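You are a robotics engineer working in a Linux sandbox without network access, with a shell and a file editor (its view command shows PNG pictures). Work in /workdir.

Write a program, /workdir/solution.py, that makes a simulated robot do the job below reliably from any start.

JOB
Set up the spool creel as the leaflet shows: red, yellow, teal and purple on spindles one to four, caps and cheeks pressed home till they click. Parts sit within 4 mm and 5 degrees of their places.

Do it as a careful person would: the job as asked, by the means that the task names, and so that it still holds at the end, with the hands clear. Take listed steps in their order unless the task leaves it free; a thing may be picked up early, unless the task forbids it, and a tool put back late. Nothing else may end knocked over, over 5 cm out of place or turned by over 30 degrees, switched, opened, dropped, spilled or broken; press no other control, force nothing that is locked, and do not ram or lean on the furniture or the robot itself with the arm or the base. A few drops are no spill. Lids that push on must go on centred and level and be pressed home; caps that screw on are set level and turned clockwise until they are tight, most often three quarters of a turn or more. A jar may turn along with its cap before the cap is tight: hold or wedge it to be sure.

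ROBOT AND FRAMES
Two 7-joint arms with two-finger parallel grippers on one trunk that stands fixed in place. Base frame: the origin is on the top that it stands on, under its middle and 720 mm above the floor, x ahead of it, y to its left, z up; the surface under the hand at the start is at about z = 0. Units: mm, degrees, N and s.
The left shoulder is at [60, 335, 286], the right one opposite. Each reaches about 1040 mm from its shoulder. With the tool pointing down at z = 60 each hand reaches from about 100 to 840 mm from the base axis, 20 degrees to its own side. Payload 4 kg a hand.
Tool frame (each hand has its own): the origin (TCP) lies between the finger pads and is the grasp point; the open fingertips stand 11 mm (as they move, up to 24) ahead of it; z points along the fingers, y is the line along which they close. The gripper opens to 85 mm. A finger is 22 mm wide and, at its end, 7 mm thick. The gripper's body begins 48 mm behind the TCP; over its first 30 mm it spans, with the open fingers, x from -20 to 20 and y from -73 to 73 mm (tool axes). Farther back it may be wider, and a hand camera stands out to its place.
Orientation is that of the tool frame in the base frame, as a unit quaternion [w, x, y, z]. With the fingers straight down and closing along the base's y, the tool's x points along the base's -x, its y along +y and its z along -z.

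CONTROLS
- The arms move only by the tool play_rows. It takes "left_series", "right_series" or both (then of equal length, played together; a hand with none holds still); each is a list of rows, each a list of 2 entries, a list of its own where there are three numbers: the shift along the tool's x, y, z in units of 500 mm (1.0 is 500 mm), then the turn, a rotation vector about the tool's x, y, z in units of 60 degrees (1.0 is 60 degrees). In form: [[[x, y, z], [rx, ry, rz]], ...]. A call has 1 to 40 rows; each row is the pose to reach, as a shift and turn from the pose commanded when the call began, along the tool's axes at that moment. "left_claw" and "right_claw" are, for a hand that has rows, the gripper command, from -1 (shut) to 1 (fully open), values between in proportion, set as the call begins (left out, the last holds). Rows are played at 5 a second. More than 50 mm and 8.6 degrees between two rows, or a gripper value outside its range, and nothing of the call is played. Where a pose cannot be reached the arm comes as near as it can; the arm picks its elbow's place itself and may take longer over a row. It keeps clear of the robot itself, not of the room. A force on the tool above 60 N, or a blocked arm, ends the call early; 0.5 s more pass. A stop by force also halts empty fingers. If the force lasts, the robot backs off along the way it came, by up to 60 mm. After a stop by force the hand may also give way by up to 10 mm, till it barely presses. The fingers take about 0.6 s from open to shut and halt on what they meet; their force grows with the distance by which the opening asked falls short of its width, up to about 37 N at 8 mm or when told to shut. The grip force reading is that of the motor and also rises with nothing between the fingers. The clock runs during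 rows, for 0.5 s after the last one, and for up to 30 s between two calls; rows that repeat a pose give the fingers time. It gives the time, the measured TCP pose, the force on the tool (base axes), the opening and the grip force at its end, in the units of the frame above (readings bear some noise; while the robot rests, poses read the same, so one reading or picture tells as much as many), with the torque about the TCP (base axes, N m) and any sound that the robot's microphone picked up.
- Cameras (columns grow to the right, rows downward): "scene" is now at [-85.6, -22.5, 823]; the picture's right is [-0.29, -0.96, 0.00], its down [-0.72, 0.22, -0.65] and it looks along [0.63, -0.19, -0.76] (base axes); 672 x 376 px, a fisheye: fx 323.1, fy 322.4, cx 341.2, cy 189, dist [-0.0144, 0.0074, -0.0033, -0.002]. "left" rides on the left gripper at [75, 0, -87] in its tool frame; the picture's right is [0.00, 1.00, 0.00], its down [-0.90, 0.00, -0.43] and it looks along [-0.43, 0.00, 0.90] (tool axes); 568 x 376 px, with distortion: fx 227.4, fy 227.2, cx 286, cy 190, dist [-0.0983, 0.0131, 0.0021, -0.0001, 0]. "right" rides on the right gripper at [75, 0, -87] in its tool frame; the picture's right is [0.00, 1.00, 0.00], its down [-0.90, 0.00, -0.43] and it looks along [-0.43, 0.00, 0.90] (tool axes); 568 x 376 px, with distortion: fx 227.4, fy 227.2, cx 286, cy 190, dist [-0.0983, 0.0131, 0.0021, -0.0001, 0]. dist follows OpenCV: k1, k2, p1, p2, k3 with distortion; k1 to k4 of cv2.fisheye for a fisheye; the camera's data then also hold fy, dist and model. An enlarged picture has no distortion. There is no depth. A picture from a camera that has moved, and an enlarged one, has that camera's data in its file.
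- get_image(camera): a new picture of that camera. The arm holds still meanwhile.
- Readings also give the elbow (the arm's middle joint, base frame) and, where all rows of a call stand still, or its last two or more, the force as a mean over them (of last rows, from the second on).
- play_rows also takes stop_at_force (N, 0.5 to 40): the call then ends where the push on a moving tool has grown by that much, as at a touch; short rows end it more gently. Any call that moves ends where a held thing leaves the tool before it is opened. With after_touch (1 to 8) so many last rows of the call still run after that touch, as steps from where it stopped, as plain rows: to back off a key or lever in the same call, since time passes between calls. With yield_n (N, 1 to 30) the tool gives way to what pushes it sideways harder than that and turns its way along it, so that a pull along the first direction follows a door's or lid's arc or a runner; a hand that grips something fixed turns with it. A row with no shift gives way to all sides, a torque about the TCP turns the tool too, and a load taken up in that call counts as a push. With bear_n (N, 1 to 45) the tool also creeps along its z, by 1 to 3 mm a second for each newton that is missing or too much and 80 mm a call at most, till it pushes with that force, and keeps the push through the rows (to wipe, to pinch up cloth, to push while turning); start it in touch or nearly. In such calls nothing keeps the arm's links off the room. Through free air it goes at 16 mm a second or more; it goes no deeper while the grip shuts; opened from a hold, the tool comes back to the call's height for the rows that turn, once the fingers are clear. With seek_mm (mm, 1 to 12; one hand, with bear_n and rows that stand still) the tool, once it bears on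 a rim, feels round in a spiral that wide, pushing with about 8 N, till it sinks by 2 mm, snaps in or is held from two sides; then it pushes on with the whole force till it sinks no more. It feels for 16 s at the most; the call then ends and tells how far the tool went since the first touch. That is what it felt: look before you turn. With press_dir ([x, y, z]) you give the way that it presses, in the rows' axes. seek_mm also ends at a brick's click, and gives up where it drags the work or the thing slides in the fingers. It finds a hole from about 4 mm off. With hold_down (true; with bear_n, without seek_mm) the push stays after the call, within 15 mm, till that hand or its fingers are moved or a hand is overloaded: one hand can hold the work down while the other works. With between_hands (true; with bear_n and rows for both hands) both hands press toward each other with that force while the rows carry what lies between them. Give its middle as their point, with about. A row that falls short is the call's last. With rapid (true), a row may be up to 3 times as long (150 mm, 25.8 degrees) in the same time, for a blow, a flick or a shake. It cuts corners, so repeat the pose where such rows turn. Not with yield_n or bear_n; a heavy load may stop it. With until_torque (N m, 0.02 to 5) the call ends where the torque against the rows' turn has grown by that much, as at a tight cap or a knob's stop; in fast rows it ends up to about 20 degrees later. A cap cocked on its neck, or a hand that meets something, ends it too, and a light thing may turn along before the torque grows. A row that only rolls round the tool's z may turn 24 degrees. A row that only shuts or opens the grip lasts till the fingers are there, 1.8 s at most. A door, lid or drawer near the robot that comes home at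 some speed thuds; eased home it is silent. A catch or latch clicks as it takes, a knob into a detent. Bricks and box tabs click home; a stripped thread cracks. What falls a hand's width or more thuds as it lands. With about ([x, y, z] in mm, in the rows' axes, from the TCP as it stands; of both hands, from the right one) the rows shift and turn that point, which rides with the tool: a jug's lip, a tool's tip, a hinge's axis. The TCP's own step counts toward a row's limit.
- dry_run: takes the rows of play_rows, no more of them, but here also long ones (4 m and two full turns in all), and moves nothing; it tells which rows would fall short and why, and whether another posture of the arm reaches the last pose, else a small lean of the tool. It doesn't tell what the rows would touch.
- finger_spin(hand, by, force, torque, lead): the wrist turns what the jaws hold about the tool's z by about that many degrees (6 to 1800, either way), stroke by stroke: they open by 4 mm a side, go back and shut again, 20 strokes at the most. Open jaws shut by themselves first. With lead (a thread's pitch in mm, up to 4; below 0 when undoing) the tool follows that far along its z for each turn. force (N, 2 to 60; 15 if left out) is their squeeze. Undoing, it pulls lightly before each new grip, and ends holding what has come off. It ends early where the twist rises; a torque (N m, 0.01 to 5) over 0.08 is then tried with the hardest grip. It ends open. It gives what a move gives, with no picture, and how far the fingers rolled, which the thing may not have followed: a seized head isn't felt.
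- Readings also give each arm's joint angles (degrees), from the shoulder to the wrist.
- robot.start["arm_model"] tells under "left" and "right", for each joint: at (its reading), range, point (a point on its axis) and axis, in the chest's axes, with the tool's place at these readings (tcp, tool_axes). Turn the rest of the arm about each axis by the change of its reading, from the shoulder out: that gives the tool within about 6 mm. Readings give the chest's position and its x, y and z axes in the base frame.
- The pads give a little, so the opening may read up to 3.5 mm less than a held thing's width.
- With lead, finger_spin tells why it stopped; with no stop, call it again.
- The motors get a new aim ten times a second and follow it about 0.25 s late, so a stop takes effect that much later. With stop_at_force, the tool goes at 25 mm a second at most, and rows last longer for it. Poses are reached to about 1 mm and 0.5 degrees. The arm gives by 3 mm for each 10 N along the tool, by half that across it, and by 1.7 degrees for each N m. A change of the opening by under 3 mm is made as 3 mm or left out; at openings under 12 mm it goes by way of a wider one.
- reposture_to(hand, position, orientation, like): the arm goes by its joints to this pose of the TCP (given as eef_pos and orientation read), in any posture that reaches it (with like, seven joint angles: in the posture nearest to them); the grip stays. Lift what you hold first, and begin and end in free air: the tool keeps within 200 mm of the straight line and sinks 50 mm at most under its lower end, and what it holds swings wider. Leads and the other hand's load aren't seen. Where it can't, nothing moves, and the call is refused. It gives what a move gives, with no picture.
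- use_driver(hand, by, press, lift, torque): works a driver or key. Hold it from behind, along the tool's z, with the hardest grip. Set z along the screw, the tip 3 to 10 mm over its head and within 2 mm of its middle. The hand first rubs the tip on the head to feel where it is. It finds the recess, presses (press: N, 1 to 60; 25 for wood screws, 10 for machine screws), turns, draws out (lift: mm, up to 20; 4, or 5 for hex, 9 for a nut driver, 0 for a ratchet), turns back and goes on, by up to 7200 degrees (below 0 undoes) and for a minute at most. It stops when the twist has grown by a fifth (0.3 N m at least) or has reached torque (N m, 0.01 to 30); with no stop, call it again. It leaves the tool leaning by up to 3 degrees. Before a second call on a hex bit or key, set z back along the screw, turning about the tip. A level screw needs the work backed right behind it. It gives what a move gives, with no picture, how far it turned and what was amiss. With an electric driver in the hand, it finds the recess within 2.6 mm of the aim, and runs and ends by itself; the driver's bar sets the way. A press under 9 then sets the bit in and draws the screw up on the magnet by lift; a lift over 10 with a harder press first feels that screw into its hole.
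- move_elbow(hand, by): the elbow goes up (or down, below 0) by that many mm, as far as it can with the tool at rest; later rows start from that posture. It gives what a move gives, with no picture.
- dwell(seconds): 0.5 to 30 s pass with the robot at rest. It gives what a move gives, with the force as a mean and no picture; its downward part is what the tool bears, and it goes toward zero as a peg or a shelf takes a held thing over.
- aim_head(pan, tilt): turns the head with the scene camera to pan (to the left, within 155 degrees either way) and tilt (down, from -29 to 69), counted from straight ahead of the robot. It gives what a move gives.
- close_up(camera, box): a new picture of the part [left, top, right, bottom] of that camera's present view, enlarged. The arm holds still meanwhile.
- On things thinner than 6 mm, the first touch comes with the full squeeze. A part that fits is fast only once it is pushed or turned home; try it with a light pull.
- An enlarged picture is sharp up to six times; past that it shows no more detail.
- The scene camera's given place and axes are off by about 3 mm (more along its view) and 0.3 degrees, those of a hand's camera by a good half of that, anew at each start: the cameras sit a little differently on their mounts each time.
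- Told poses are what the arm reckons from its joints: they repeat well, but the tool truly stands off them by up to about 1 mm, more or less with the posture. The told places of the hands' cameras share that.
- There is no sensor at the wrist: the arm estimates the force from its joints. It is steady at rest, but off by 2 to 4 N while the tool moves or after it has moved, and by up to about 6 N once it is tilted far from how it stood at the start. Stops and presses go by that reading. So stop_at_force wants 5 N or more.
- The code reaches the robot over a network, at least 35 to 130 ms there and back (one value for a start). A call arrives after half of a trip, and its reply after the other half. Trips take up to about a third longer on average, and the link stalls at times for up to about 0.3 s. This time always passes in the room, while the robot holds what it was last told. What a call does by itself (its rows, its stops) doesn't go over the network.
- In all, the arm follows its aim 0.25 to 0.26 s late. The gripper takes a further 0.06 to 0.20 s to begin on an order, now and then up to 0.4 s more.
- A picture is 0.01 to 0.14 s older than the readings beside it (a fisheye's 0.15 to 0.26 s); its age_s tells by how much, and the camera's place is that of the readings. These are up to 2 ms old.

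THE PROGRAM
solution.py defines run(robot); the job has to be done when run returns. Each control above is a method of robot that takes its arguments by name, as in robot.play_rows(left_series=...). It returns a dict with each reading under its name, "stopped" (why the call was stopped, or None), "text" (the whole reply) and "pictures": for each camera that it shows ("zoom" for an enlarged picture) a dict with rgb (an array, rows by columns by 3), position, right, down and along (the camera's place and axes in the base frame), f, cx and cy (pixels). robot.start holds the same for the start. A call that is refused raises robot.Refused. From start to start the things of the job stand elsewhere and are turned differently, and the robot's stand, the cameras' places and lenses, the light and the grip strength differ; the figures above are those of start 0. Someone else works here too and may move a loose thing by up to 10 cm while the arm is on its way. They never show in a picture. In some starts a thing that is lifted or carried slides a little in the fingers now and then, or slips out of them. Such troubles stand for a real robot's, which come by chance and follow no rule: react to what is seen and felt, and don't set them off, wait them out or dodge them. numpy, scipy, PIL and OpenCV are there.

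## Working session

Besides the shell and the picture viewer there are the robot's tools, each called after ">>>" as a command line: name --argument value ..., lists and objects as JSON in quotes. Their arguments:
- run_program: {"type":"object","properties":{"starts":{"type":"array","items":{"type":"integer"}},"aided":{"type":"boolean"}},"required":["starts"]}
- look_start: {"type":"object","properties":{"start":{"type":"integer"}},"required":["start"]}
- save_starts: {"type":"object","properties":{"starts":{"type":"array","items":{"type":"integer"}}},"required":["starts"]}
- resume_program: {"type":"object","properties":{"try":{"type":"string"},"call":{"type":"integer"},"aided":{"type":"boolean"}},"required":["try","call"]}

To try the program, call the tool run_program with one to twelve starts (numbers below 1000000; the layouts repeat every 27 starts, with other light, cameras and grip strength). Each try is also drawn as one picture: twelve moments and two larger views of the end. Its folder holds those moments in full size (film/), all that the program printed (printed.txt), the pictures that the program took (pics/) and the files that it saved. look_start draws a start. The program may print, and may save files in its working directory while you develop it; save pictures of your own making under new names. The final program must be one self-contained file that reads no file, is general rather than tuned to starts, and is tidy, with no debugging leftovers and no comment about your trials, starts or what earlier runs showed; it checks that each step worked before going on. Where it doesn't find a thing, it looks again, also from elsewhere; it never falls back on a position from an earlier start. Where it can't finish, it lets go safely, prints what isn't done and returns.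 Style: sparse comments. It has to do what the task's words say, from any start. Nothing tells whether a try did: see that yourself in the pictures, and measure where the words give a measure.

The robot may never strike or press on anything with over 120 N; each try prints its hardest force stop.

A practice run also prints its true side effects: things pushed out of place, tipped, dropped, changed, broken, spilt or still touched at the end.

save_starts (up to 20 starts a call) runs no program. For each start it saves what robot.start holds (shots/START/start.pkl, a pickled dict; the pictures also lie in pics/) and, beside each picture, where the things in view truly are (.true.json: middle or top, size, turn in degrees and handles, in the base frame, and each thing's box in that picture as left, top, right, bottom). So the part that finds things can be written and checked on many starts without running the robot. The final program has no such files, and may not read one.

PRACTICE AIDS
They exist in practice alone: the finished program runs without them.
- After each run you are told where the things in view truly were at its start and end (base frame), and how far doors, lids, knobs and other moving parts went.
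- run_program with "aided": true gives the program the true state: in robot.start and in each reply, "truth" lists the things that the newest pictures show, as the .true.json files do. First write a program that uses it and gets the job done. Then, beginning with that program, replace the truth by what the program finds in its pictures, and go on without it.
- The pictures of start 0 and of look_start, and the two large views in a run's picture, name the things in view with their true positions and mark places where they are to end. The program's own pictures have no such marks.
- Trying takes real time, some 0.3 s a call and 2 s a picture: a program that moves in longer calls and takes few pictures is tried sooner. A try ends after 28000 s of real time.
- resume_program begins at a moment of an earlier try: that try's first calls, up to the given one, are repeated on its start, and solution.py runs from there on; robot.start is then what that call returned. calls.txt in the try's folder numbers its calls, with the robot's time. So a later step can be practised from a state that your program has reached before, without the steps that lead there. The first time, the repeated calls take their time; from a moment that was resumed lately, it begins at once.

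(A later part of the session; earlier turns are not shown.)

>>> run_program --starts '[0,1,3,7,11,13,14,16,17,18,19,12]'

```text
start 0: the program ran to its end; ended at 14 s after 13 calls; force stops 0; side effects: none; picture: runs/009_start0/film.png
truly, at the start (base frame, mm): creel base middle [319.0, -182.0, 58.0], turned -89.0 degrees; felt brake washer middle [244.0, 212.0, 19.0], turned -90.0 degrees; red yarn spool middle [95.0, 89.0, 35.0], turned -173.0 degrees; felt brake washer middle [298.0, 212.0, 19.0], turned -90.0 degrees; yellow yarn spool middle [314.0, 29.0, 35.0], turned -17.0 degrees; felt brake washer middle [352.0, 212.0, 19.0], turned -90.0 degrees; teal yarn spool middle [153.0, -105.0, 35.0], turned 117.0 degrees; felt brake washer middle [406.0, 212.0, 19.0], turned -90.0 degrees; purple yarn spool middle [337.0, 132.0, 35.0], turned 86.0 degrees; tension bar middle [289.0, -488.0, 21.0], turned -99.0 degrees; tension bar middle [281.0, -542.0, 21.0], turned -99.0 degrees; reed middle [273.0, -598.0, 47.0], turned -9.0 degrees; stop cap middle [421.0, 367.0, 10.0], turned -92.0 degrees; stop cap middle [123.0, 26.0, 10.0], turned 32.0 degrees; stop cap middle [526.0, 73.0, 10.0], turned 118.0 degrees; stop cap middle [269.0, 339.0, 10.0], turned -72.0 degrees
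truly, at the end (base frame, mm): creel base middle [319.0, -182.0, 58.0], turned -89.0 degrees; felt brake washer middle [244.0, 212.0, 19.0], turned -90.0 degrees; red yarn spool middle [95.0, 89.0, 35.0], turned -173.0 degrees; felt brake washer middle [298.0, 212.0, 19.0], turned -90.0 degrees; yellow yarn spool middle [314.0, 29.0, 35.0], turned -17.0 degrees; felt brake washer middle [352.0, 212.0, 19.0], turned -90.0 degrees; teal yarn spool middle [153.0, -105.0, 35.0], turned 117.0 degrees; felt brake washer middle [406.0, 212.0, 19.0], turned -90.0 degrees; purple yarn spool middle [337.0, 132.0, 35.0], turned 86.0 degrees; tension bar middle [289.0, -488.0, 21.0], turned -99.0 degrees; tension bar middle [281.0, -542.0, 21.0], turned -99.0 degrees; reed middle [273.0, -598.0, 47.0], turned -9.0 degrees; stop cap middle [421.0, 367.0, 10.0], turned -92.0 degrees; stop cap middle [123.0, 26.0, 10.0], turned 32.0 degrees; stop cap middle [526.0, 73.0, 10.0], turned 118.0 degrees; stop cap middle [269.0, 339.0, 10.0], turned -72.0 degrees
[ 319.9  328.8 1005.3] [ 320.9 -328.9 1004.9] [ -0.4 -25.    0.2  50.   -0.9  55.1  90.5] [ -0.4 -24.9   0.1  50.1  -0.6  55.   90.4] 12.9
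[381, 51, 599, 281] 659.1
[210, 55, 471, 277] 732.6
[83, 51, 300, 281] 660.0

start 1: the program ran to its end; ended at 16 s after 13 calls; force stops 0; side effects: none; picture: runs/009_start1/film.png
truly, at the start (base frame, mm): creel base middle [247.0, -164.0, 58.0], turned 98.0 degrees; felt brake washer middle [248.0, 219.0, 19.0], turned -94.0 degrees; red yarn spool middle [125.0, 65.0, 35.0], turned -139.0 degrees; felt brake washer middle [302.0, 215.0, 19.0], turned -94.0 degrees; yellow yarn spool middle [254.0, 63.0, 35.0], turned 51.0 degrees; felt brake washer middle [356.0, 211.0, 19.0], turned -94.0 degrees; teal yarn spool middle [510.0, 88.0, 35.0], turned -104.0 degrees; felt brake washer middle [410.0, 207.0, 19.0], turned -94.0 degrees; purple yarn spool middle [428.0, 61.0, 35.0], turned -25.0 degrees; tension bar middle [319.0, -486.0, 21.0], turned -87.0 degrees; tension bar middle [322.0, -541.0, 21.0], turned -87.0 degrees; reed middle [326.0, -597.0, 47.0], turned 3.0 degrees; stop cap middle [477.0, 226.0, 10.0], turned -26.0 degrees; stop cap middle [109.0, 254.0, 10.0], turned -82.0 degrees; stop cap middle [389.0, 369.0, 10.0], turned 95.0 degrees; stop cap middle [173.0, 151.0, 10.0], turned 41.0 degrees
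truly, at the end (base frame, mm): creel base middle [247.0, -164.0, 58.0], turned 98.0 degrees; felt brake washer middle [248.0, 219.0, 19.0], turned -94.0 degrees; red yarn spool middle [125.0, 65.0, 35.0], turned -139.0 degrees; felt brake washer middle [302.0, 215.0, 19.0], turned -94.0 degrees; yellow yarn spool middle [254.0, 63.0, 35.0], turned 51.0 degrees; felt brake washer middle [356.0, 211.0, 19.0], turned -94.0 degrees; teal yarn spool middle [510.0, 88.0, 35.0], turned -104.0 degrees; felt brake washer middle [410.0, 207.0, 19.0], turned -94.0 degrees; purple yarn spool middle [428.0, 61.0, 35.0], turned -25.0 degrees; tension bar middle [319.0, -486.0, 21.0], turned -87.0 degrees; tension bar middle [322.0, -541.0, 21.0], turned -87.0 degrees; reed middle [326.0, -597.0, 47.0], turned 3.0 degrees; stop cap middle [477.0, 226.0, 10.0], turned -26.0 degrees; stop cap middle [109.0, 254.0, 10.0], turned -82.0 degrees; stop cap middle [389.0, 369.0, 10.0], turned 95.0 degrees; stop cap middle [173.0, 151.0, 10.0], turned 41.0 degrees
[ 320.5  328.2 1005.9] [ 319.4 -329.1 1006.2] [  0.7 -24.8  -0.4  49.8   1.5  55.2  89.2] [  0.5 -24.9   0.3  49.7   0.1  55.2  90.2] 14.1
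[381, 51, 599, 281] 659.1
[210, 54, 472, 277] 728.8
[83, 51, 301, 281] 657.6

start 3: the program ran to its end; ended at 23 s after 13 calls; force stops 0; side effects: none; picture: runs/009_start3/film.png
truly, at the start (base frame, mm): creel base middle [338.0, 94.0, 58.0], turned -90.0 degrees; felt brake washer middle [244.0, 462.0, 19.0], turned -90.0 degrees; red yarn spool middle [179.0, 242.0, 35.0], turned 104.0 degrees; felt brake washer middle [298.0, 462.0, 19.0], turned -90.0 degrees; yellow yarn spool middle [264.0, 338.0, 35.0], turned 65.0 degrees; felt brake washer middle [352.0, 462.0, 19.0], turned -90.0 degrees; teal yarn spool middle [171.0, 117.0, 35.0], turned -57.0 degrees; felt brake washer middle [406.0, 462.0, 19.0], turned -90.0 degrees; purple yarn spool middle [262.0, 611.0, 35.0], turned -137.0 degrees; tension bar middle [271.0, -238.0, 21.0], turned -76.0 degrees; tension bar middle [284.0, -291.0, 21.0], turned -76.0 degrees; reed middle [297.0, -345.0, 47.0], turned 14.0 degrees; stop cap middle [338.0, 300.0, 10.0], turned -146.0 degrees; stop cap middle [369.0, 369.0, 10.0], turned -12.0 degrees; stop cap middle [362.0, 609.0, 10.0], turned -31.0 degrees; stop cap middle [586.0, 420.0, 10.0], turned 137.0 degrees
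truly, at the end (base frame, mm): creel base middle [338.0, 94.0, 58.0], turned -90.0 degrees; felt brake washer middle [244.0, 462.0, 19.0], turned -90.0 degrees; red yarn spool middle [179.0, 242.0, 35.0], turned 104.0 degrees; felt brake washer middle [298.0, 462.0, 19.0], turned -90.0 degrees; yellow yarn spool middle [264.0, 338.0, 35.0], turned 65.0 degrees; felt brake washer middle [352.0, 462.0, 19.0], turned -90.0 degrees; teal yarn spool middle [171.0, 117.0, 35.0], turned -57.0 degrees; felt brake washer middle [406.0, 462.0, 19.0], turned -90.0 degrees; purple yarn spool middle [262.0, 611.0, 35.0], turned -137.0 degrees; tension bar middle [271.0, -238.0, 21.0], turned -76.0 degrees; tension bar middle [284.0, -291.0, 21.0], turned -76.0 degrees; reed middle [297.0, -345.0, 47.0], turned 14.0 degrees; stop cap middle [338.0, 300.0, 10.0], turned -146.0 degrees; stop cap middle [369.0, 369.0, 10.0], turned -12.0 degrees; stop cap middle [362.0, 609.0, 10.0], turned -31.0 degrees; stop cap middle [586.0, 420.0, 10.0], turned 137.0 degrees
[ 320.3  328.7 1005.4] [ 319.6 -328.1 1005. ] [  0.8 -25.    0.1  50.2   0.6  54.8  89.6] [ -0.4 -25.   -0.3  50.    0.   55.2  89.7] 21.0
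[381, 52, 599, 282] 660.3
[210, 55, 472, 277] 729.5
[83, 52, 300, 282] 660.9

start 7: the program ran to its end; ended at 14 s after 13 calls; force stops 0; side effects: none; picture: runs/009_start7/film.png
truly, at the start (base frame, mm): creel base middle [288.0, -72.0, 58.0], turned -75.0 degrees; felt brake washer middle [200.0, 326.0, 19.0], turned -92.0 degrees; red yarn spool middle [397.0, 132.0, 35.0], turned 180.0 degrees; felt brake washer middle [254.0, 325.0, 19.0], turned -92.0 degrees; yellow yarn spool middle [91.0, 202.0, 35.0], turned 164.0 degrees; felt brake washer middle [308.0, 323.0, 19.0], turned -92.0 degrees; teal yarn spool middle [494.0, 195.0, 35.0], turned -115.0 degrees; felt brake washer middle [362.0, 321.0, 19.0], turned -92.0 degrees; purple yarn spool middle [371.0, 206.0, 35.0], turned -14.0 degrees; tension bar middle [268.0, -372.0, 21.0], turned -73.0 degrees; tension bar middle [284.0, -425.0, 21.0], turned -73.0 degrees; reed middle [301.0, -478.0, 47.0], turned 17.0 degrees; stop cap middle [244.0, 394.0, 18.0], turned -36.0 degrees; stop cap middle [230.0, 201.0, 10.0], turned -17.0 degrees; stop cap middle [273.0, 139.0, 10.0], turned 93.0 degrees; slotted cheek middle [186.0, -324.0, 43.0], turned -73.0 degrees
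truly, at the end (base frame, mm): creel base middle [288.0, -72.0, 58.0], turned -75.0 degrees; felt brake washer middle [200.0, 326.0, 19.0], turned -92.0 degrees; red yarn spool middle [397.0, 132.0, 35.0], turned 180.0 degrees; felt brake washer middle [254.0, 325.0, 19.0], turned -92.0 degrees; yellow yarn spool middle [91.0, 202.0, 35.0], turned 164.0 degrees; felt brake washer middle [308.0, 323.0, 19.0], turned -92.0 degrees; teal yarn spool middle [494.0, 195.0, 35.0], turned -115.0 degrees; felt brake washer middle [362.0, 321.0, 19.0], turned -92.0 degrees; purple yarn spool middle [371.0, 206.0, 35.0], turned -14.0 degrees; tension bar middle [268.0, -372.0, 21.0], turned -73.0 degrees; tension bar middle [284.0, -425.0, 21.0], turned -73.0 degrees; reed middle [301.0, -478.0, 47.0], turned 17.0 degrees; stop cap middle [244.0, 394.0, 18.0], turned -36.0 degrees; stop cap middle [230.0, 201.0, 10.0], turned -17.0 degrees; stop cap middle [218.0, 485.0, 10.0], turned 143.0 degrees; stop cap middle [273.0, 139.0, 10.0], turned 93.0 degrees
[ 320.   328.7 1005.8] [ 320.  -328.8 1006.1] [ -0.3 -24.8  -0.1  49.6  -0.1  55.5  89.9] [  0.5 -24.7   0.2  49.3   0.1  55.7  90.1] 12.5
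[381, 52, 599, 282] 660.3
[210, 55, 472, 278] 729.5
[83, 52, 300, 282] 660.9

start 11: the program ran to its end; ended at 14 s after 13 calls; force stops 0; side effects: none; picture: runs/009_start11/film.png
truly, at the start (base frame, mm): creel base middle [233.0, 11.0, 58.0], turned -5.0 degrees; felt brake washer middle [162.0, 326.0, 19.0], turned -90.0 degrees; red yarn spool middle [571.0, 144.0, 35.0], turned 104.0 degrees; felt brake washer middle [216.0, 326.0, 19.0], turned -90.0 degrees; yellow yarn spool middle [243.0, -177.0, 35.0], turned -78.0 degrees; felt brake washer middle [270.0, 326.0, 19.0], turned -90.0 degrees; teal yarn spool middle [443.0, 459.0, 35.0], turned 18.0 degrees; felt brake washer middle [324.0, 327.0, 19.0], turned -90.0 degrees; purple yarn spool middle [427.0, 257.0, 35.0], turned 26.0 degrees; tension bar middle [325.0, -325.0, 21.0], turned -94.0 degrees; tension bar middle [322.0, -380.0, 21.0], turned -94.0 degrees; reed middle [318.0, -435.0, 47.0], turned -4.0 degrees; stop cap middle [588.0, 271.0, 10.0], turned -127.0 degrees; stop cap middle [86.0, 149.0, 10.0], turned 81.0 degrees; stop cap middle [290.0, 195.0, 10.0], turned 47.0 degrees; stop cap middle [185.0, 202.0, 10.0], turned 124.0 degrees
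truly, at the end (base frame, mm): creel base middle [233.0, 11.0, 58.0], turned -5.0 degrees; felt brake washer middle [162.0, 326.0, 19.0], turned -90.0 degrees; red yarn spool middle [571.0, 144.0, 35.0], turned 104.0 degrees; felt brake washer middle [216.0, 326.0, 19.0], turned -90.0 degrees; yellow yarn spool middle [243.0, -177.0, 35.0], turned -78.0 degrees; felt brake washer middle [270.0, 326.0, 19.0], turned -90.0 degrees; teal yarn spool middle [443.0, 459.0, 35.0], turned 18.0 degrees; felt brake washer middle [324.0, 327.0, 19.0], turned -90.0 degrees; purple yarn spool middle [427.0, 257.0, 35.0], turned 26.0 degrees; tension bar middle [325.0, -325.0, 21.0], turned -94.0 degrees; tension bar middle [322.0, -380.0, 21.0], turned -94.0 degrees; reed middle [318.0, -435.0, 47.0], turned -4.0 degrees; stop cap middle [588.0, 271.0, 10.0], turned -127.0 degrees; stop cap middle [86.0, 149.0, 10.0], turned 81.0 degrees; stop cap middle [290.0, 195.0, 10.0], turned 47.0 degrees; stop cap middle [185.0, 202.0, 10.0], turned 124.0 degrees
[ 320.1  328.7 1005.6] [ 320.1 -328.1 1005.6] [  0.3 -24.8   0.2  49.6  -0.1  55.5  90.3] [ -0.9 -24.9   0.   49.9  -1.1  55.2  90.4] 12.8
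[381, 51, 599, 281] 659.1
[210, 54, 472, 277] 728.8
[83, 51, 301, 281] 657.6

start 13: the program ran to its end; ended at 14 s after 13 calls; force stops 0; side effects: none; picture: runs/009_start13/film.png
truly, at the start (base frame, mm): creel base middle [272.0, -117.0, 58.0], turned 9.0 degrees; felt brake washer middle [235.0, 303.0, 19.0], turned -94.0 degrees; red yarn spool middle [335.0, 202.0, 35.0], turned -121.0 degrees; felt brake washer middle [288.0, 300.0, 19.0], turned -94.0 degrees; yellow yarn spool middle [45.0, 87.0, 35.0], turned 99.0 degrees; felt brake washer middle [342.0, 296.0, 19.0], turned -94.0 degrees; teal yarn spool middle [103.0, 219.0, 35.0], turned 106.0 degrees; felt brake washer middle [396.0, 292.0, 19.0], turned -94.0 degrees; purple yarn spool middle [387.0, 93.0, 35.0], turned -83.0 degrees; tension bar middle [285.0, -384.0, 21.0], turned -66.0 degrees; tension bar middle [308.0, -434.0, 21.0], turned -66.0 degrees; reed middle [331.0, -485.0, 47.0], turned 24.0 degrees; stop cap middle [403.0, 427.0, 10.0], turned 4.0 degrees; stop cap middle [618.0, 169.0, 10.0], turned -180.0 degrees; stop cap middle [301.0, 117.0, 10.0], turned -20.0 degrees; stop cap middle [493.0, 327.0, 10.0], turned 17.0 degrees
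truly, at the end (base frame, mm): creel base middle [272.0, -117.0, 58.0], turned 9.0 degrees; felt brake washer middle [235.0, 303.0, 19.0], turned -94.0 degrees; red yarn spool middle [335.0, 202.0, 35.0], turned -121.0 degrees; felt brake washer middle [288.0, 300.0, 19.0], turned -94.0 degrees; yellow yarn spool middle [45.0, 87.0, 35.0], turned 99.0 degrees; felt brake washer middle [342.0, 296.0, 19.0], turned -94.0 degrees; teal yarn spool middle [103.0, 219.0, 35.0], turned 106.0 degrees; felt brake washer middle [396.0, 292.0, 19.0], turned -94.0 degrees; purple yarn spool middle [387.0, 93.0, 35.0], turned -83.0 degrees; tension bar middle [285.0, -384.0, 21.0], turned -66.0 degrees; tension bar middle [308.0, -434.0, 21.0], turned -66.0 degrees; reed middle [331.0, -485.0, 47.0], turned 24.0 degrees; stop cap middle [403.0, 427.0, 10.0], turned 4.0 degrees; stop cap middle [618.0, 169.0, 10.0], turned -180.0 degrees; stop cap middle [301.0, 117.0, 10.0], turned -20.0 degrees; stop cap middle [493.0, 327.0, 10.0], turned 17.0 degrees
[ 319.6  328.2 1006. ] [ 319.7 -328.9 1004.8] [ -0.5 -24.8  -0.1  49.4  -0.4  55.7  90.2] [  0.5 -25.    0.   49.9   0.5  55.3  89.6] 12.7
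[381, 51, 599, 281] 659.1
[210, 54, 472, 277] 728.8
[83, 51, 300, 281] 660.0

start 14: the program ran to its end; ended at 23 s after 13 calls; force stops 0; side effects: none; picture: runs/009_start14/film.png
truly, at the start (base frame, mm): creel base middle [353.0, 132.0, 58.0], turned -86.0 degrees; felt brake washer middle [291.0, 523.0, 19.0], turned -91.0 degrees; red yarn spool middle [321.0, 340.0, 35.0], turned -25.0 degrees; felt brake washer middle [345.0, 522.0, 19.0], turned -91.0 degrees; yellow yarn spool middle [162.0, 42.0, 35.0], turned 66.0 degrees; felt brake washer middle [399.0, 522.0, 19.0], turned -91.0 degrees; teal yarn spool middle [394.0, 663.0, 35.0], turned -19.0 degrees; felt brake washer middle [453.0, 521.0, 19.0], turned -91.0 degrees; purple yarn spool middle [597.0, 388.0, 35.0], turned 159.0 degrees; tension bar middle [285.0, -190.0, 21.0], turned -68.0 degrees; tension bar middle [306.0, -241.0, 21.0], turned -68.0 degrees; reed middle [327.0, -293.0, 47.0], turned 22.0 degrees; stop cap middle [123.0, 659.0, 10.0], turned 19.0 degrees; slotted cheek middle [199.0, -150.0, 43.0], turned -68.0 degrees; slotted cheek middle [301.0, -109.0, 43.0], turned -68.0 degrees; leaflet middle [592.0, 84.0, 133.0], turned -95.0 degrees
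truly, at the end (base frame, mm): creel base middle [353.0, 132.0, 58.0], turned -86.0 degrees; felt brake washer middle [291.0, 523.0, 19.0], turned -91.0 degrees; red yarn spool middle [321.0, 340.0, 35.0], turned -25.0 degrees; felt brake washer middle [345.0, 522.0, 19.0], turned -91.0 degrees; yellow yarn spool middle [162.0, 42.0, 35.0], turned 66.0 degrees; felt brake washer middle [399.0, 522.0, 19.0], turned -91.0 degrees; teal yarn spool middle [394.0, 663.0, 35.0], turned -19.0 degrees; felt brake washer middle [453.0, 521.0, 19.0], turned -91.0 degrees; purple yarn spool middle [597.0, 388.0, 35.0], turned 159.0 degrees; tension bar middle [285.0, -190.0, 21.0], turned -68.0 degrees; tension bar middle [306.0, -241.0, 21.0], turned -68.0 degrees; reed middle [327.0, -293.0, 47.0], turned 22.0 degrees; stop cap middle [235.0, 709.0, 10.0], turned 25.0 degrees; stop cap middle [146.0, 361.0, 10.0], turned 114.0 degrees; slotted cheek middle [199.0, -150.0, 43.0], turned -68.0 degrees; slotted cheek middle [301.0, -109.0, 43.0], turned -68.0 degrees
[ 320.2  329.3 1005.7] [ 320.2 -328.4 1004.8] [  0.1 -24.8  -0.1  49.7   0.3  55.3  89.7] [  0.  -24.9  -0.2  49.7   0.3  55.4  89.8] 21.1
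[381, 51, 599, 281] 659.1
[210, 55, 471, 277] 732.6
[82, 52, 300, 282] 656.0

start 16: the program ran to its end; ended at 14 s after 13 calls; force stops 0; side effects: none; picture: runs/009_start16/film.png
truly, at the start (base frame, mm): creel base middle [260.0, -102.0, 58.0], turned -169.0 degrees; felt brake washer middle [307.0, 316.0, 19.0], turned -92.0 degrees; red yarn spool middle [297.0, 153.0, 35.0], turned 7.0 degrees; felt brake washer middle [361.0, 315.0, 19.0], turned -92.0 degrees; yellow yarn spool middle [444.0, 223.0, 35.0], turned -95.0 degrees; felt brake washer middle [415.0, 313.0, 19.0], turned -92.0 degrees; teal yarn spool middle [97.0, 137.0, 35.0], turned -86.0 degrees; felt brake washer middle [469.0, 311.0, 19.0], turned -92.0 degrees; purple yarn spool middle [360.0, 491.0, 35.0], turned 64.0 degrees; tension bar middle [270.0, -373.0, 21.0], turned -71.0 degrees; tension bar middle [288.0, -425.0, 21.0], turned -71.0 degrees; reed middle [306.0, -478.0, 47.0], turned 19.0 degrees; stop cap middle [261.0, 70.0, 10.0], turned 175.0 degrees; stop cap middle [364.0, 92.0, 10.0], turned -109.0 degrees; stop cap middle [408.0, 78.0, 10.0], turned -140.0 degrees; slotted cheek middle [186.0, -329.0, 43.0], turned -71.0 degrees
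truly, at the end (base frame, mm): creel base middle [260.0, -102.0, 58.0], turned -169.0 degrees; felt brake washer middle [307.0, 316.0, 19.0], turned -92.0 degrees; red yarn spool middle [297.0, 153.0, 35.0], turned 7.0 degrees; felt brake washer middle [361.0, 315.0, 19.0], turned -92.0 degrees; yellow yarn spool middle [444.0, 223.0, 35.0], turned -95.0 degrees; felt brake washer middle [415.0, 313.0, 19.0], turned -92.0 degrees; teal yarn spool middle [97.0, 137.0, 35.0], turned -86.0 degrees; felt brake washer middle [469.0, 311.0, 19.0], turned -92.0 degrees; purple yarn spool middle [360.0, 491.0, 35.0], turned 64.0 degrees; tension bar middle [270.0, -373.0, 21.0], turned -71.0 degrees; tension bar middle [288.0, -425.0, 21.0], turned -71.0 degrees; reed middle [306.0, -478.0, 47.0], turned 19.0 degrees; stop cap middle [261.0, 70.0, 10.0], turned 175.0 degrees; stop cap middle [364.0, 92.0, 10.0], turned -109.0 degrees; stop cap middle [408.0, 78.0, 10.0], turned -140.0 degrees; slotted cheek middle [186.0, -329.0, 43.0], turned -71.0 degrees
[ 319.9  328.6 1005.6] [ 320.2 -328.6 1006.4] [ -0.1 -25.    0.   50.1  -0.1  54.9  89.8] [  0.3 -24.7   0.1  49.2   0.1  55.7  90.1] 12.5
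[381, 52, 599, 282] 660.3
[210, 55, 472, 277] 729.5
[83, 52, 300, 282] 660.9

start 17: the program ran to its end; ended at 22 s after 13 calls; force stops 0; side effects: none; picture: runs/009_start17/film.png
truly, at the start (base frame, mm): creel base middle [203.0, 21.0, 58.0], turned -87.0 degrees; red yarn spool middle [355.0, 230.0, 35.0], turned -111.0 degrees; felt brake washer middle [186.0, 422.0, 19.0], turned -83.0 degrees; yellow yarn spool middle [224.0, 264.0, 35.0], turned 101.0 degrees; felt brake washer middle [239.0, 428.0, 19.0], turned -83.0 degrees; teal yarn spool middle [432.0, 316.0, 35.0], turned -94.0 degrees; felt brake washer middle [293.0, 434.0, 19.0], turned -83.0 degrees; purple yarn spool middle [390.0, 30.0, 35.0], turned -1.0 degrees; tension bar middle [298.0, -290.0, 21.0], turned -88.0 degrees; tension bar middle [300.0, -345.0, 21.0], turned -88.0 degrees; reed middle [303.0, -400.0, 47.0], turned 2.0 degrees; stop cap middle [462.0, 551.0, 10.0], turned 40.0 degrees; stop cap middle [369.0, 373.0, 10.0], turned 73.0 degrees; stop cap middle [29.0, 196.0, 10.0], turned 96.0 degrees; stop cap middle [360.0, 317.0, 10.0], turned 177.0 degrees; slotted cheek middle [230.0, -223.0, 43.0], turned -88.0 degrees
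truly, at the end (base frame, mm): creel base middle [203.0, 21.0, 58.0], turned -87.0 degrees; red yarn spool middle [355.0, 230.0, 35.0], turned -111.0 degrees; felt brake washer middle [186.0, 422.0, 19.0], turned -83.0 degrees; yellow yarn spool middle [224.0, 264.0, 35.0], turned 101.0 degrees; felt brake washer middle [239.0, 428.0, 19.0], turned -83.0 degrees; teal yarn spool middle [432.0, 316.0, 35.0], turned -94.0 degrees; felt brake washer middle [293.0, 434.0, 19.0], turned -83.0 degrees; purple yarn spool middle [390.0, 30.0, 35.0], turned -1.0 degrees; tension bar middle [298.0, -290.0, 21.0], turned -88.0 degrees; tension bar middle [300.0, -345.0, 21.0], turned -88.0 degrees; reed middle [303.0, -400.0, 47.0], turned 2.0 degrees; stop cap middle [462.0, 551.0, 10.0], turned 40.0 degrees; stop cap middle [369.0, 373.0, 10.0], turned 73.0 degrees; stop cap middle [29.0, 196.0, 10.0], turned 96.0 degrees; stop cap middle [360.0, 317.0, 10.0], turned 177.0 degrees; slotted cheek middle [230.0, -223.0, 43.0], turned -88.0 degrees
[ 319.8  328.1 1005. ] [ 318.2 -328.3 1005.1] [  0.6 -24.8  -0.5  49.7   1.5  55.5  89. ] [  0.1 -25.4  -0.2  50.6   0.6  54.6  89.6] 21.0
[381, 52, 599, 282] 660.3
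[210, 55, 471, 277] 732.6
[83, 52, 300, 282] 660.9

start 18: the program ran to its end; ended at 22 s after 13 calls; force stops 0; side effects: none; picture: runs/009_start18/film.png
truly, at the start (base frame, mm): creel base middle [269.0, 176.0, 58.0], turned -93.0 degrees; red yarn spool middle [46.0, 713.0, 35.0], turned 124.0 degrees; yellow yarn spool middle [256.0, 421.0, 35.0], turned 33.0 degrees; teal yarn spool middle [491.0, 388.0, 35.0], turned -163.0 degrees; felt brake washer middle [245.0, 528.0, 19.0], turned -87.0 degrees; purple yarn spool middle [37.0, 232.0, 35.0], turned -42.0 degrees; tension bar middle [241.0, -92.0, 21.0], turned -94.0 degrees; tension bar middle [237.0, -147.0, 21.0], turned -94.0 degrees; reed middle [233.0, -203.0, 47.0], turned -4.0 degrees; stop cap middle [372.0, 553.0, 10.0], turned 79.0 degrees; stop cap middle [305.0, 665.0, 10.0], turned 158.0 degrees; stop cap middle [564.0, 610.0, 10.0], turned -15.0 degrees; stop cap middle [404.0, 448.0, 10.0], turned -63.0 degrees; slotted cheek middle [181.0, -19.0, 43.0], turned -94.0 degrees; slotted cheek middle [291.0, -26.0, 43.0], turned -94.0 degrees; leaflet middle [531.0, 108.0, 133.0], turned -82.0 degrees
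truly, at the end (base frame, mm): creel base middle [269.0, 176.0, 58.0], turned -93.0 degrees; felt brake washer middle [84.0, 519.0, 19.0], turned -87.0 degrees; yellow yarn spool middle [256.0, 421.0, 35.0], turned 33.0 degrees; teal yarn spool middle [491.0, 388.0, 35.0], turned -163.0 degrees; felt brake washer middle [245.0, 528.0, 19.0], turned -87.0 degrees; purple yarn spool middle [37.0, 232.0, 35.0], turned -42.0 degrees; tension bar middle [241.0, -92.0, 21.0], turned -94.0 degrees; tension bar middle [237.0, -147.0, 21.0], turned -94.0 degrees; reed middle [233.0, -203.0, 47.0], turned -4.0 degrees; stop cap middle [372.0, 553.0, 10.0], turned 79.0 degrees; stop cap middle [305.0, 665.0, 10.0], turned 158.0 degrees; stop cap middle [564.0, 610.0, 10.0], turned -15.0 degrees; stop cap middle [404.0, 448.0, 10.0], turned -63.0 degrees; slotted cheek middle [181.0, -19.0, 43.0], turned -94.0 degrees; slotted cheek middle [291.0, -26.0, 43.0], turned -94.0 degrees
[ 319.8  329.  1005.8] [ 320.3 -327.5 1005.2] [  0.3 -24.9  -0.3  49.7   1.   55.3  89.5] [  0.3 -25.   -0.5  50.1   1.1  54.9  89.3] 20.9
[381, 51, 599, 281] 659.1
[210, 54, 471, 277] 731.9
[83, 51, 300, 281] 660.0

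start 19: the program ran to its end; ended at 24 s after 13 calls; force stops 0; side effects: none; picture: runs/009_start19/film.png
truly, at the start (base frame, mm): creel base middle [227.0, -40.0, 58.0], turned 0.0 degrees; felt brake washer middle [239.0, 410.0, 19.0], turned -90.0 degrees; red yarn spool middle [341.0, 122.0, 35.0], turned -135.0 degrees; felt brake washer middle [293.0, 410.0, 19.0], turned -90.0 degrees; yellow yarn spool middle [174.0, 318.0, 35.0], turned -63.0 degrees; felt brake washer middle [347.0, 410.0, 19.0], turned -90.0 degrees; teal yarn spool middle [378.0, 275.0, 35.0], turned -19.0 degrees; felt brake washer middle [401.0, 411.0, 19.0], turned -90.0 degrees; purple yarn spool middle [261.0, 294.0, 35.0], turned -73.0 degrees; tension bar middle [321.0, -264.0, 21.0], turned -87.0 degrees; tension bar middle [323.0, -319.0, 21.0], turned -87.0 degrees; reed middle [326.0, -374.0, 47.0], turned 3.0 degrees; stop cap middle [465.0, 552.0, 10.0], turned 92.0 degrees; stop cap middle [493.0, 507.0, 10.0], turned 102.0 degrees; stop cap middle [188.0, 94.0, 10.0], turned 141.0 degrees; slotted cheek middle [252.0, -198.0, 43.0], turned -87.0 degrees
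truly, at the end (base frame, mm): creel base middle [227.0, -40.0, 58.0], turned 0.0 degrees; felt brake washer middle [239.0, 410.0, 19.0], turned -90.0 degrees; red yarn spool middle [341.0, 122.0, 35.0], turned -135.0 degrees; felt brake washer middle [293.0, 410.0, 19.0], turned -90.0 degrees; yellow yarn spool middle [174.0, 318.0, 35.0], turned -63.0 degrees; felt brake washer middle [347.0, 410.0, 19.0], turned -90.0 degrees; teal yarn spool middle [378.0, 275.0, 35.0], turned -19.0 degrees; felt brake washer middle [401.0, 411.0, 19.0], turned -90.0 degrees; purple yarn spool middle [261.0, 294.0, 35.0], turned -73.0 degrees; tension bar middle [321.0, -264.0, 21.0], turned -87.0 degrees; tension bar middle [323.0, -319.0, 21.0], turned -87.0 degrees; reed middle [326.0, -374.0, 47.0], turned 3.0 degrees; stop cap middle [465.0, 552.0, 10.0], turned 92.0 degrees; stop cap middle [493.0, 507.0, 10.0], turned 102.0 degrees; stop cap middle [188.0, 94.0, 10.0], turned 141.0 degrees; slotted cheek middle [252.0, -198.0, 43.0], turned -87.0 degrees
[ 319.8  328.5 1005.7] [ 320.3 -328.2 1005.3] [  0.2 -25.1   0.1  50.2   0.1  54.9  89.9] [ -0.5 -25.1   0.   50.4  -0.6  54.7  90.3] 22.0
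[381, 51, 599, 281] 659.1
[210, 54, 472, 277] 728.8
[83, 51, 300, 281] 660.0

start 12: the program ran to its end; ended at 22 s after 13 calls; force stops 0; side effects: none; picture: runs/009_start12/film.png
truly, at the start (base frame, mm): creel base middle [331.0, 142.0, 58.0], turned -87.0 degrees; felt brake washer middle [236.0, 513.0, 19.0], turned -84.0 degrees; red yarn spool middle [86.0, 201.0, 35.0], turned -102.0 degrees; felt brake washer middle [290.0, 518.0, 19.0], turned -84.0 degrees; yellow yarn spool middle [179.0, 187.0, 35.0], turned 179.0 degrees; felt brake washer middle [343.0, 523.0, 19.0], turned -84.0 degrees; teal yarn spool middle [279.0, 391.0, 35.0], turned -63.0 degrees; felt brake washer middle [397.0, 529.0, 19.0], turned -84.0 degrees; purple yarn spool middle [380.0, 405.0, 35.0], turned 50.0 degrees; tension bar middle [322.0, -148.0, 21.0], turned -97.0 degrees; tension bar middle [315.0, -203.0, 21.0], turned -97.0 degrees; reed middle [309.0, -258.0, 47.0], turned -7.0 degrees; stop cap middle [154.0, 300.0, 10.0], turned 159.0 degrees; stop cap middle [477.0, 547.0, 10.0], turned 19.0 degrees; stop cap middle [369.0, 335.0, 10.0], turned -175.0 degrees; stop cap middle [514.0, 351.0, 10.0], turned 162.0 degrees
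truly, at the end (base frame, mm): creel base middle [331.0, 142.0, 58.0], turned -87.0 degrees; felt brake washer middle [236.0, 513.0, 19.0], turned -84.0 degrees; red yarn spool middle [86.0, 201.0, 35.0], turned -102.0 degrees; felt brake washer middle [290.0, 518.0, 19.0], turned -84.0 degrees; yellow yarn spool middle [179.0, 187.0, 35.0], turned 179.0 degrees; felt brake washer middle [343.0, 523.0, 19.0], turned -84.0 degrees; teal yarn spool middle [279.0, 391.0, 35.0], turned -63.0 degrees; felt brake washer middle [397.0, 529.0, 19.0], turned -84.0 degrees; purple yarn spool middle [380.0, 405.0, 35.0], turned 50.0 degrees; tension bar middle [322.0, -148.0, 21.0], turned -97.0 degrees; tension bar middle [315.0, -203.0, 21.0], turned -97.0 degrees; reed middle [309.0, -258.0, 47.0], turned -7.0 degrees; stop cap middle [154.0, 300.0, 10.0], turned 159.0 degrees; stop cap middle [477.0, 547.0, 10.0], turned 19.0 degrees; stop cap middle [369.0, 335.0, 10.0], turned -175.0 degrees; stop cap middle [514.0, 351.0, 10.0], turned 162.0 degrees
[ 320.   328.2 1006. ] [ 319.7 -328.  1005. ] [  0.2 -25.   -0.3  50.    0.8  55.   89.3] [ -0.1 -25.2  -0.2  50.4   0.3  54.7  89.5] 20.7
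[381, 51, 599, 281] 659.1
[210, 54, 472, 277] 728.8
[83, 51, 301, 281] 657.6
```

```bash
cd /workdir; ls; ls src dev runs; wc -l src/*; cat dev/build.sh; cat src/a_geom.py src/b_parts.py
```

```text
dev
pics
runs
shots
solution.py
src
start0
dev:
base.py
build.sh
f1.py
f2.py
f3.py
f4.py
f5.py
k1.py
kin0.py
lib.py
meas.py
mg.py
mont.py
x1.py
x2.py

runs:
002_start1
003_start0
004_start0
005_start0
006_start0
007_start0
008_start0
009_start0
009_start1
009_start11
009_start12
009_start13
009_start14
009_start16
009_start17
009_start18
009_start19
009_start3
009_start7

src:
a_geom.py
b_parts.py
c_view.py
d_arm.py
e_hand.py
  177 src/a_geom.py
   26 src/b_parts.py
  116 src/c_view.py
  115 src/d_arm.py
  108 src/e_hand.py
  542 total
#!/bin/bash
# build.sh [extra files]: library plus a development script
cd /workdir; cat src/?_*.py "$@" > solution.py
"""Sets up the spool creel: washers, spools, caps, cheeks, reed and tension bars, in the leaflet's order."""
import functools
import itertools

import cv2
import numpy as np
from scipy.ndimage import gaussian_filter1d
from scipy.spatial.transform import Rotation

UP = np.array([0.0, 0.0, 1.0])


# ---------------------------------------------------------------- poses (4 x 4, mm and degrees)

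def shift(x=0.0, y=0.0, z=0.0):
    T = np.eye(4)
    T[:3, 3] = x, y, z
    return T


def turn(x=0.0, y=0.0, z=0.0):
    T = np.eye(4)
    T[:3, :3] = Rotation.from_rotvec([x, y, z], degrees=True).as_matrix()
    return T


def inv(T):
    return np.linalg.inv(T)


def apply(T, points):
    return np.asarray(points, float) @ T[:3, :3].T + T[:3, 3]


def rotvec(T):
    return Rotation.from_matrix(T[:3, :3]).as_rotvec(degrees=True)


def unit(v):
    return v / np.maximum(np.linalg.norm(v, axis=-1, keepdims=True), 1e-9)


def yaw_of(T):
    return np.degrees(np.arctan2(T[1, 0], T[0, 0]))


def lean_of(T):
    return np.degrees(np.arccos(np.clip(T[2, 2], -1, 1)))


def apart(A, B):
    return np.linalg.norm(A[:3, 3] - B[:3, 3])


def blend(A, B, t):
    T = A @ turn(*rotvec(inv(A) @ B) * t)
    T[:3, 3] = A[:3, 3] + (B[:3, 3] - A[:3, 3]) * t
    return T


# ---------------------------------------------------------------- shapes

class Piece:
    """A box, or a cylinder along one axis, between two corners; a cut one is taken out of its solid."""

    def __init__(self, x, y, z, axis=None, cut=False, drawn=True):
        span = np.array([(-s, s) if np.isscalar(s) else s for s in (x, y, z)], float)
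        self.middle, self.half = span.mean(1), np.ptp(span, axis=1) / 2
        self.axis, self.cut, self.drawn = axis, cut, drawn

    def distance(self, points):
        p = np.abs(points - self.middle)
        if self.axis is None:
            d = p - self.half
        else:
            a, b, c = self.axis, (self.axis + 1) % 3, (self.axis + 2) % 3
            d = np.stack([p[..., a] - self.half[a], np.hypot(p[..., b], p[..., c]) - self.half[b]], -1)
        return np.linalg.norm(np.maximum(d, 0), axis=-1) + np.minimum(d.max(-1), 0)

    def creases(self, step):
        """Yields points, their tangents and two normals of the faces that meet there."""
        E = np.eye(3)
        if self.axis is None:
            for a, s, t in itertools.product(range(3), (-1, 1), (-1, 1)):
                u, v = E[(a + 1) % 3] * s, E[(a + 2) % 3] * t
                points = self.middle + (u + v) * self.half + self.along(a, step)
                yield [np.broadcast_to(w, points.shape) for w in (points, E[a], u, v)]
            return
        a, radius = self.axis, self.half[(self.axis + 1) % 3]
        angle = np.linspace(0, 2 * np.pi, max(24, int(2 * np.pi * radius / step)), endpoint=False)[:, None]
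        out = np.cos(angle) * E[(a + 1) % 3] + np.sin(angle) * E[(a + 2) % 3]
        for s in (-1, 1):
            points = self.middle + out * radius + E[a] * s * self.half[a]
            yield [np.broadcast_to(w, points.shape) for w in (points, np.cross(E[a], out), out, E[a] * s)]

    def flanks(self, eye, step):
        """Yields the two lines where a cylinder's side turns away from the eye."""
        axis, radius = np.eye(3)[self.axis], self.half[(self.axis + 1) % 3]
        to_eye = (eye - self.middle) * (1 - axis)
        cos = radius / max(np.linalg.norm(to_eye), 1e-6)
        for s in (-1, 1) if cos < 0.7 else ():
            out = unit(to_eye) * cos + np.cross(axis, unit(to_eye)) * s * np.sqrt(1 - cos ** 2)
            points = self.middle + out * radius + self.along(self.axis, step)
            yield [np.broadcast_to(w, points.shape) for w in (points, axis, out)]

    def along(self, a, step):
        n = max(2, int(2 * self.half[a] / step))
        return np.outer((2 * np.arange(n) + 1) / n - 1, np.eye(3)[a] * self.half[a])


class Solid:
    def __init__(self, *pieces, step=2.0):
        self.pieces, self.step = pieces, step
        self.low = np.min([p.middle - p.half for p in pieces if not p.cut], 0)
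        self.high = np.max([p.middle + p.half for p in pieces if not p.cut], 0)
        self.middle, self.radius = (self.low + self.high) / 2, np.linalg.norm(self.high - self.low) / 2
        self.sharp = None

    def distance(self, points):
        d = np.min([p.distance(points) for p in self.pieces if not p.cut], 0)
        return np.max([d] + [0.02 - p.distance(points) for p in self.pieces if p.cut], 0)

    def outline(self, eye):
        """Points, tangents and outward directions of the edges that may show from the eye."""
        if self.sharp is None:
            found = [edge for p in self.pieces if p.drawn for edge in p.creases(self.step)]
            P, T, U, V = (np.concatenate(c) for c in zip(*found))
            sides = np.array([s * U + t * V for s in (-1, 1) for t in (-1, 1)])
            empty = self.distance(P + 0.2 * sides) > 0
            keep = empty.sum(0) % 2 == 1
            self.sharp = P[keep], T[keep], unit((sides * empty[..., None]).sum(0))[keep]
        lines = [line for p in self.pieces if p.drawn and p.axis is not None and not p.cut
                 for line in p.flanks(eye, self.step)]
        return [np.concatenate(c) for c in zip(self.sharp, *lines)]

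    def balls(self):
        """Rows of x, y, z and radius that fill the solid, with the corners of its boxes."""
        rows = []
        for p in self.pieces:
            if p.cut:
                continue
            r = p.half.min()
            n = np.ceil(2 * (p.half - r) / max(1.3 * r, 7)).astype(int) + 1
            grid = np.array(list(itertools.product(*map(np.linspace, r - p.half, p.half - r, n)))) + p.middle
            grid = grid[p.distance(grid) < 0.5 - r]
            rim = np.concatenate([edge[0][::1 if p.axis is None else 2] for edge in p.creases(1e3)])
            if p.axis is None:
                rim = p.middle + p.half * np.array(list(itertools.product((-1, 1), repeat=3)))
            rows += [np.c_[grid, np.full(len(grid), r)], np.c_[rim, np.zeros(len(rim))]]
        return np.concatenate(rows)


class Thing:
    def __init__(self, solid, pose, name=""):
        self.solid, self.pose, self.name = solid, pose, name

    @property
    def middle(self):
        return apply(self.pose, self.solid.middle)

    def distance(self, points):
        return self.solid.distance((points - self.pose[:3, 3]) @ self.pose[:3, :3])

    def hides(self, points, eye):
        """Which of the points this thing hides from the eye."""
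        to_eye, reach = unit(eye - points), np.linalg.norm(eye - points, axis=1)
        near = np.linalg.norm(np.cross(self.middle - points, to_eye), axis=1) < self.solid.radius
        live, gone, hidden = np.flatnonzero(near), np.zeros(len(points)), np.zeros(len(points), bool)
        for _ in range(60):
            if not len(live):
                break
            d = self.distance(points[live] + to_eye[live] * gone[live, None])
            hidden[live[d < 0]] = True
            gone[live] += np.maximum(d, 0.8)
            live = live[(d >= 0) & (gone[live] < reach[live])]
        return hidden


# ---------------------------------------------------------------- the kit's parts, each in its own frame

DECK, TIP = 24.0, 115.6
SPINDLES = [(x, 47.0) for x in (-105, -35, 35, 105)]
SLOTS = [(x, -40.0) for x in (-100, 100)]


def about(middle, half):
    return middle - half, middle + half


BASE = Solid(Piece(145, 80, (0, DECK)),
             *[Piece(about(x, 4), about(y, 4), (DECK - 1, TIP - 2.3), axis=2) for x, y in SPINDLES],
             *[Piece(about(x, 2.5), about(y, 2.5), (TIP - 3, TIP), axis=2) for x, y in SPINDLES],
             *[Piece(about(x, 6.27), about(y, 20.3), (10, DECK), cut=True) for x, y in SLOTS], step=3)
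WASHER = Solid(Piece(18.95, 18.95, (0, 5), axis=2), Piece(4.6, 4.6, (0, 5), axis=2, cut=True))
SPOOL = Solid(Piece(25.85, 25.85, (0, 5), axis=2), Piece(24.4, 24.4, (1, 69), axis=2), Piece(25.85, 25.85, (65, 70), axis=2),
              Piece(5.1, 5.1, (0, 70), axis=2, cut=True))
CAP = Solid(Piece(10.4, 10.4, (0, 15.8), axis=2), Piece(7.5, 7.5, (15, 17.8), axis=2, drawn=False),
            Piece(4.4, 4.4, (15, 19.8), axis=2), step=1)
CHEEK = Solid(Piece(36, 5.85, (0, 58.3)), Piece(20, 5.85, (-13, 1), drawn=False), Piece(3.55, 5.85, (12, 58.3), cut=True),
              *[Piece(about(x, 5.53), 5.85, (36.3, 58.3), cut=True) for x in (-21, 21)])
REED = Solid(Piece(107.7, 2.95, (0, 61.4)), *[Piece(about(x, 2.95), 7.15, (0, 61.4)) for x in (-110.55, 110.55)], step=3)
BAR = Solid(Piece(109.6, 4.5, 4.5, axis=0), *[Piece(about(x, 3), 8.4, 8.4, axis=0) for x in (-112.5, 112.5)])
```

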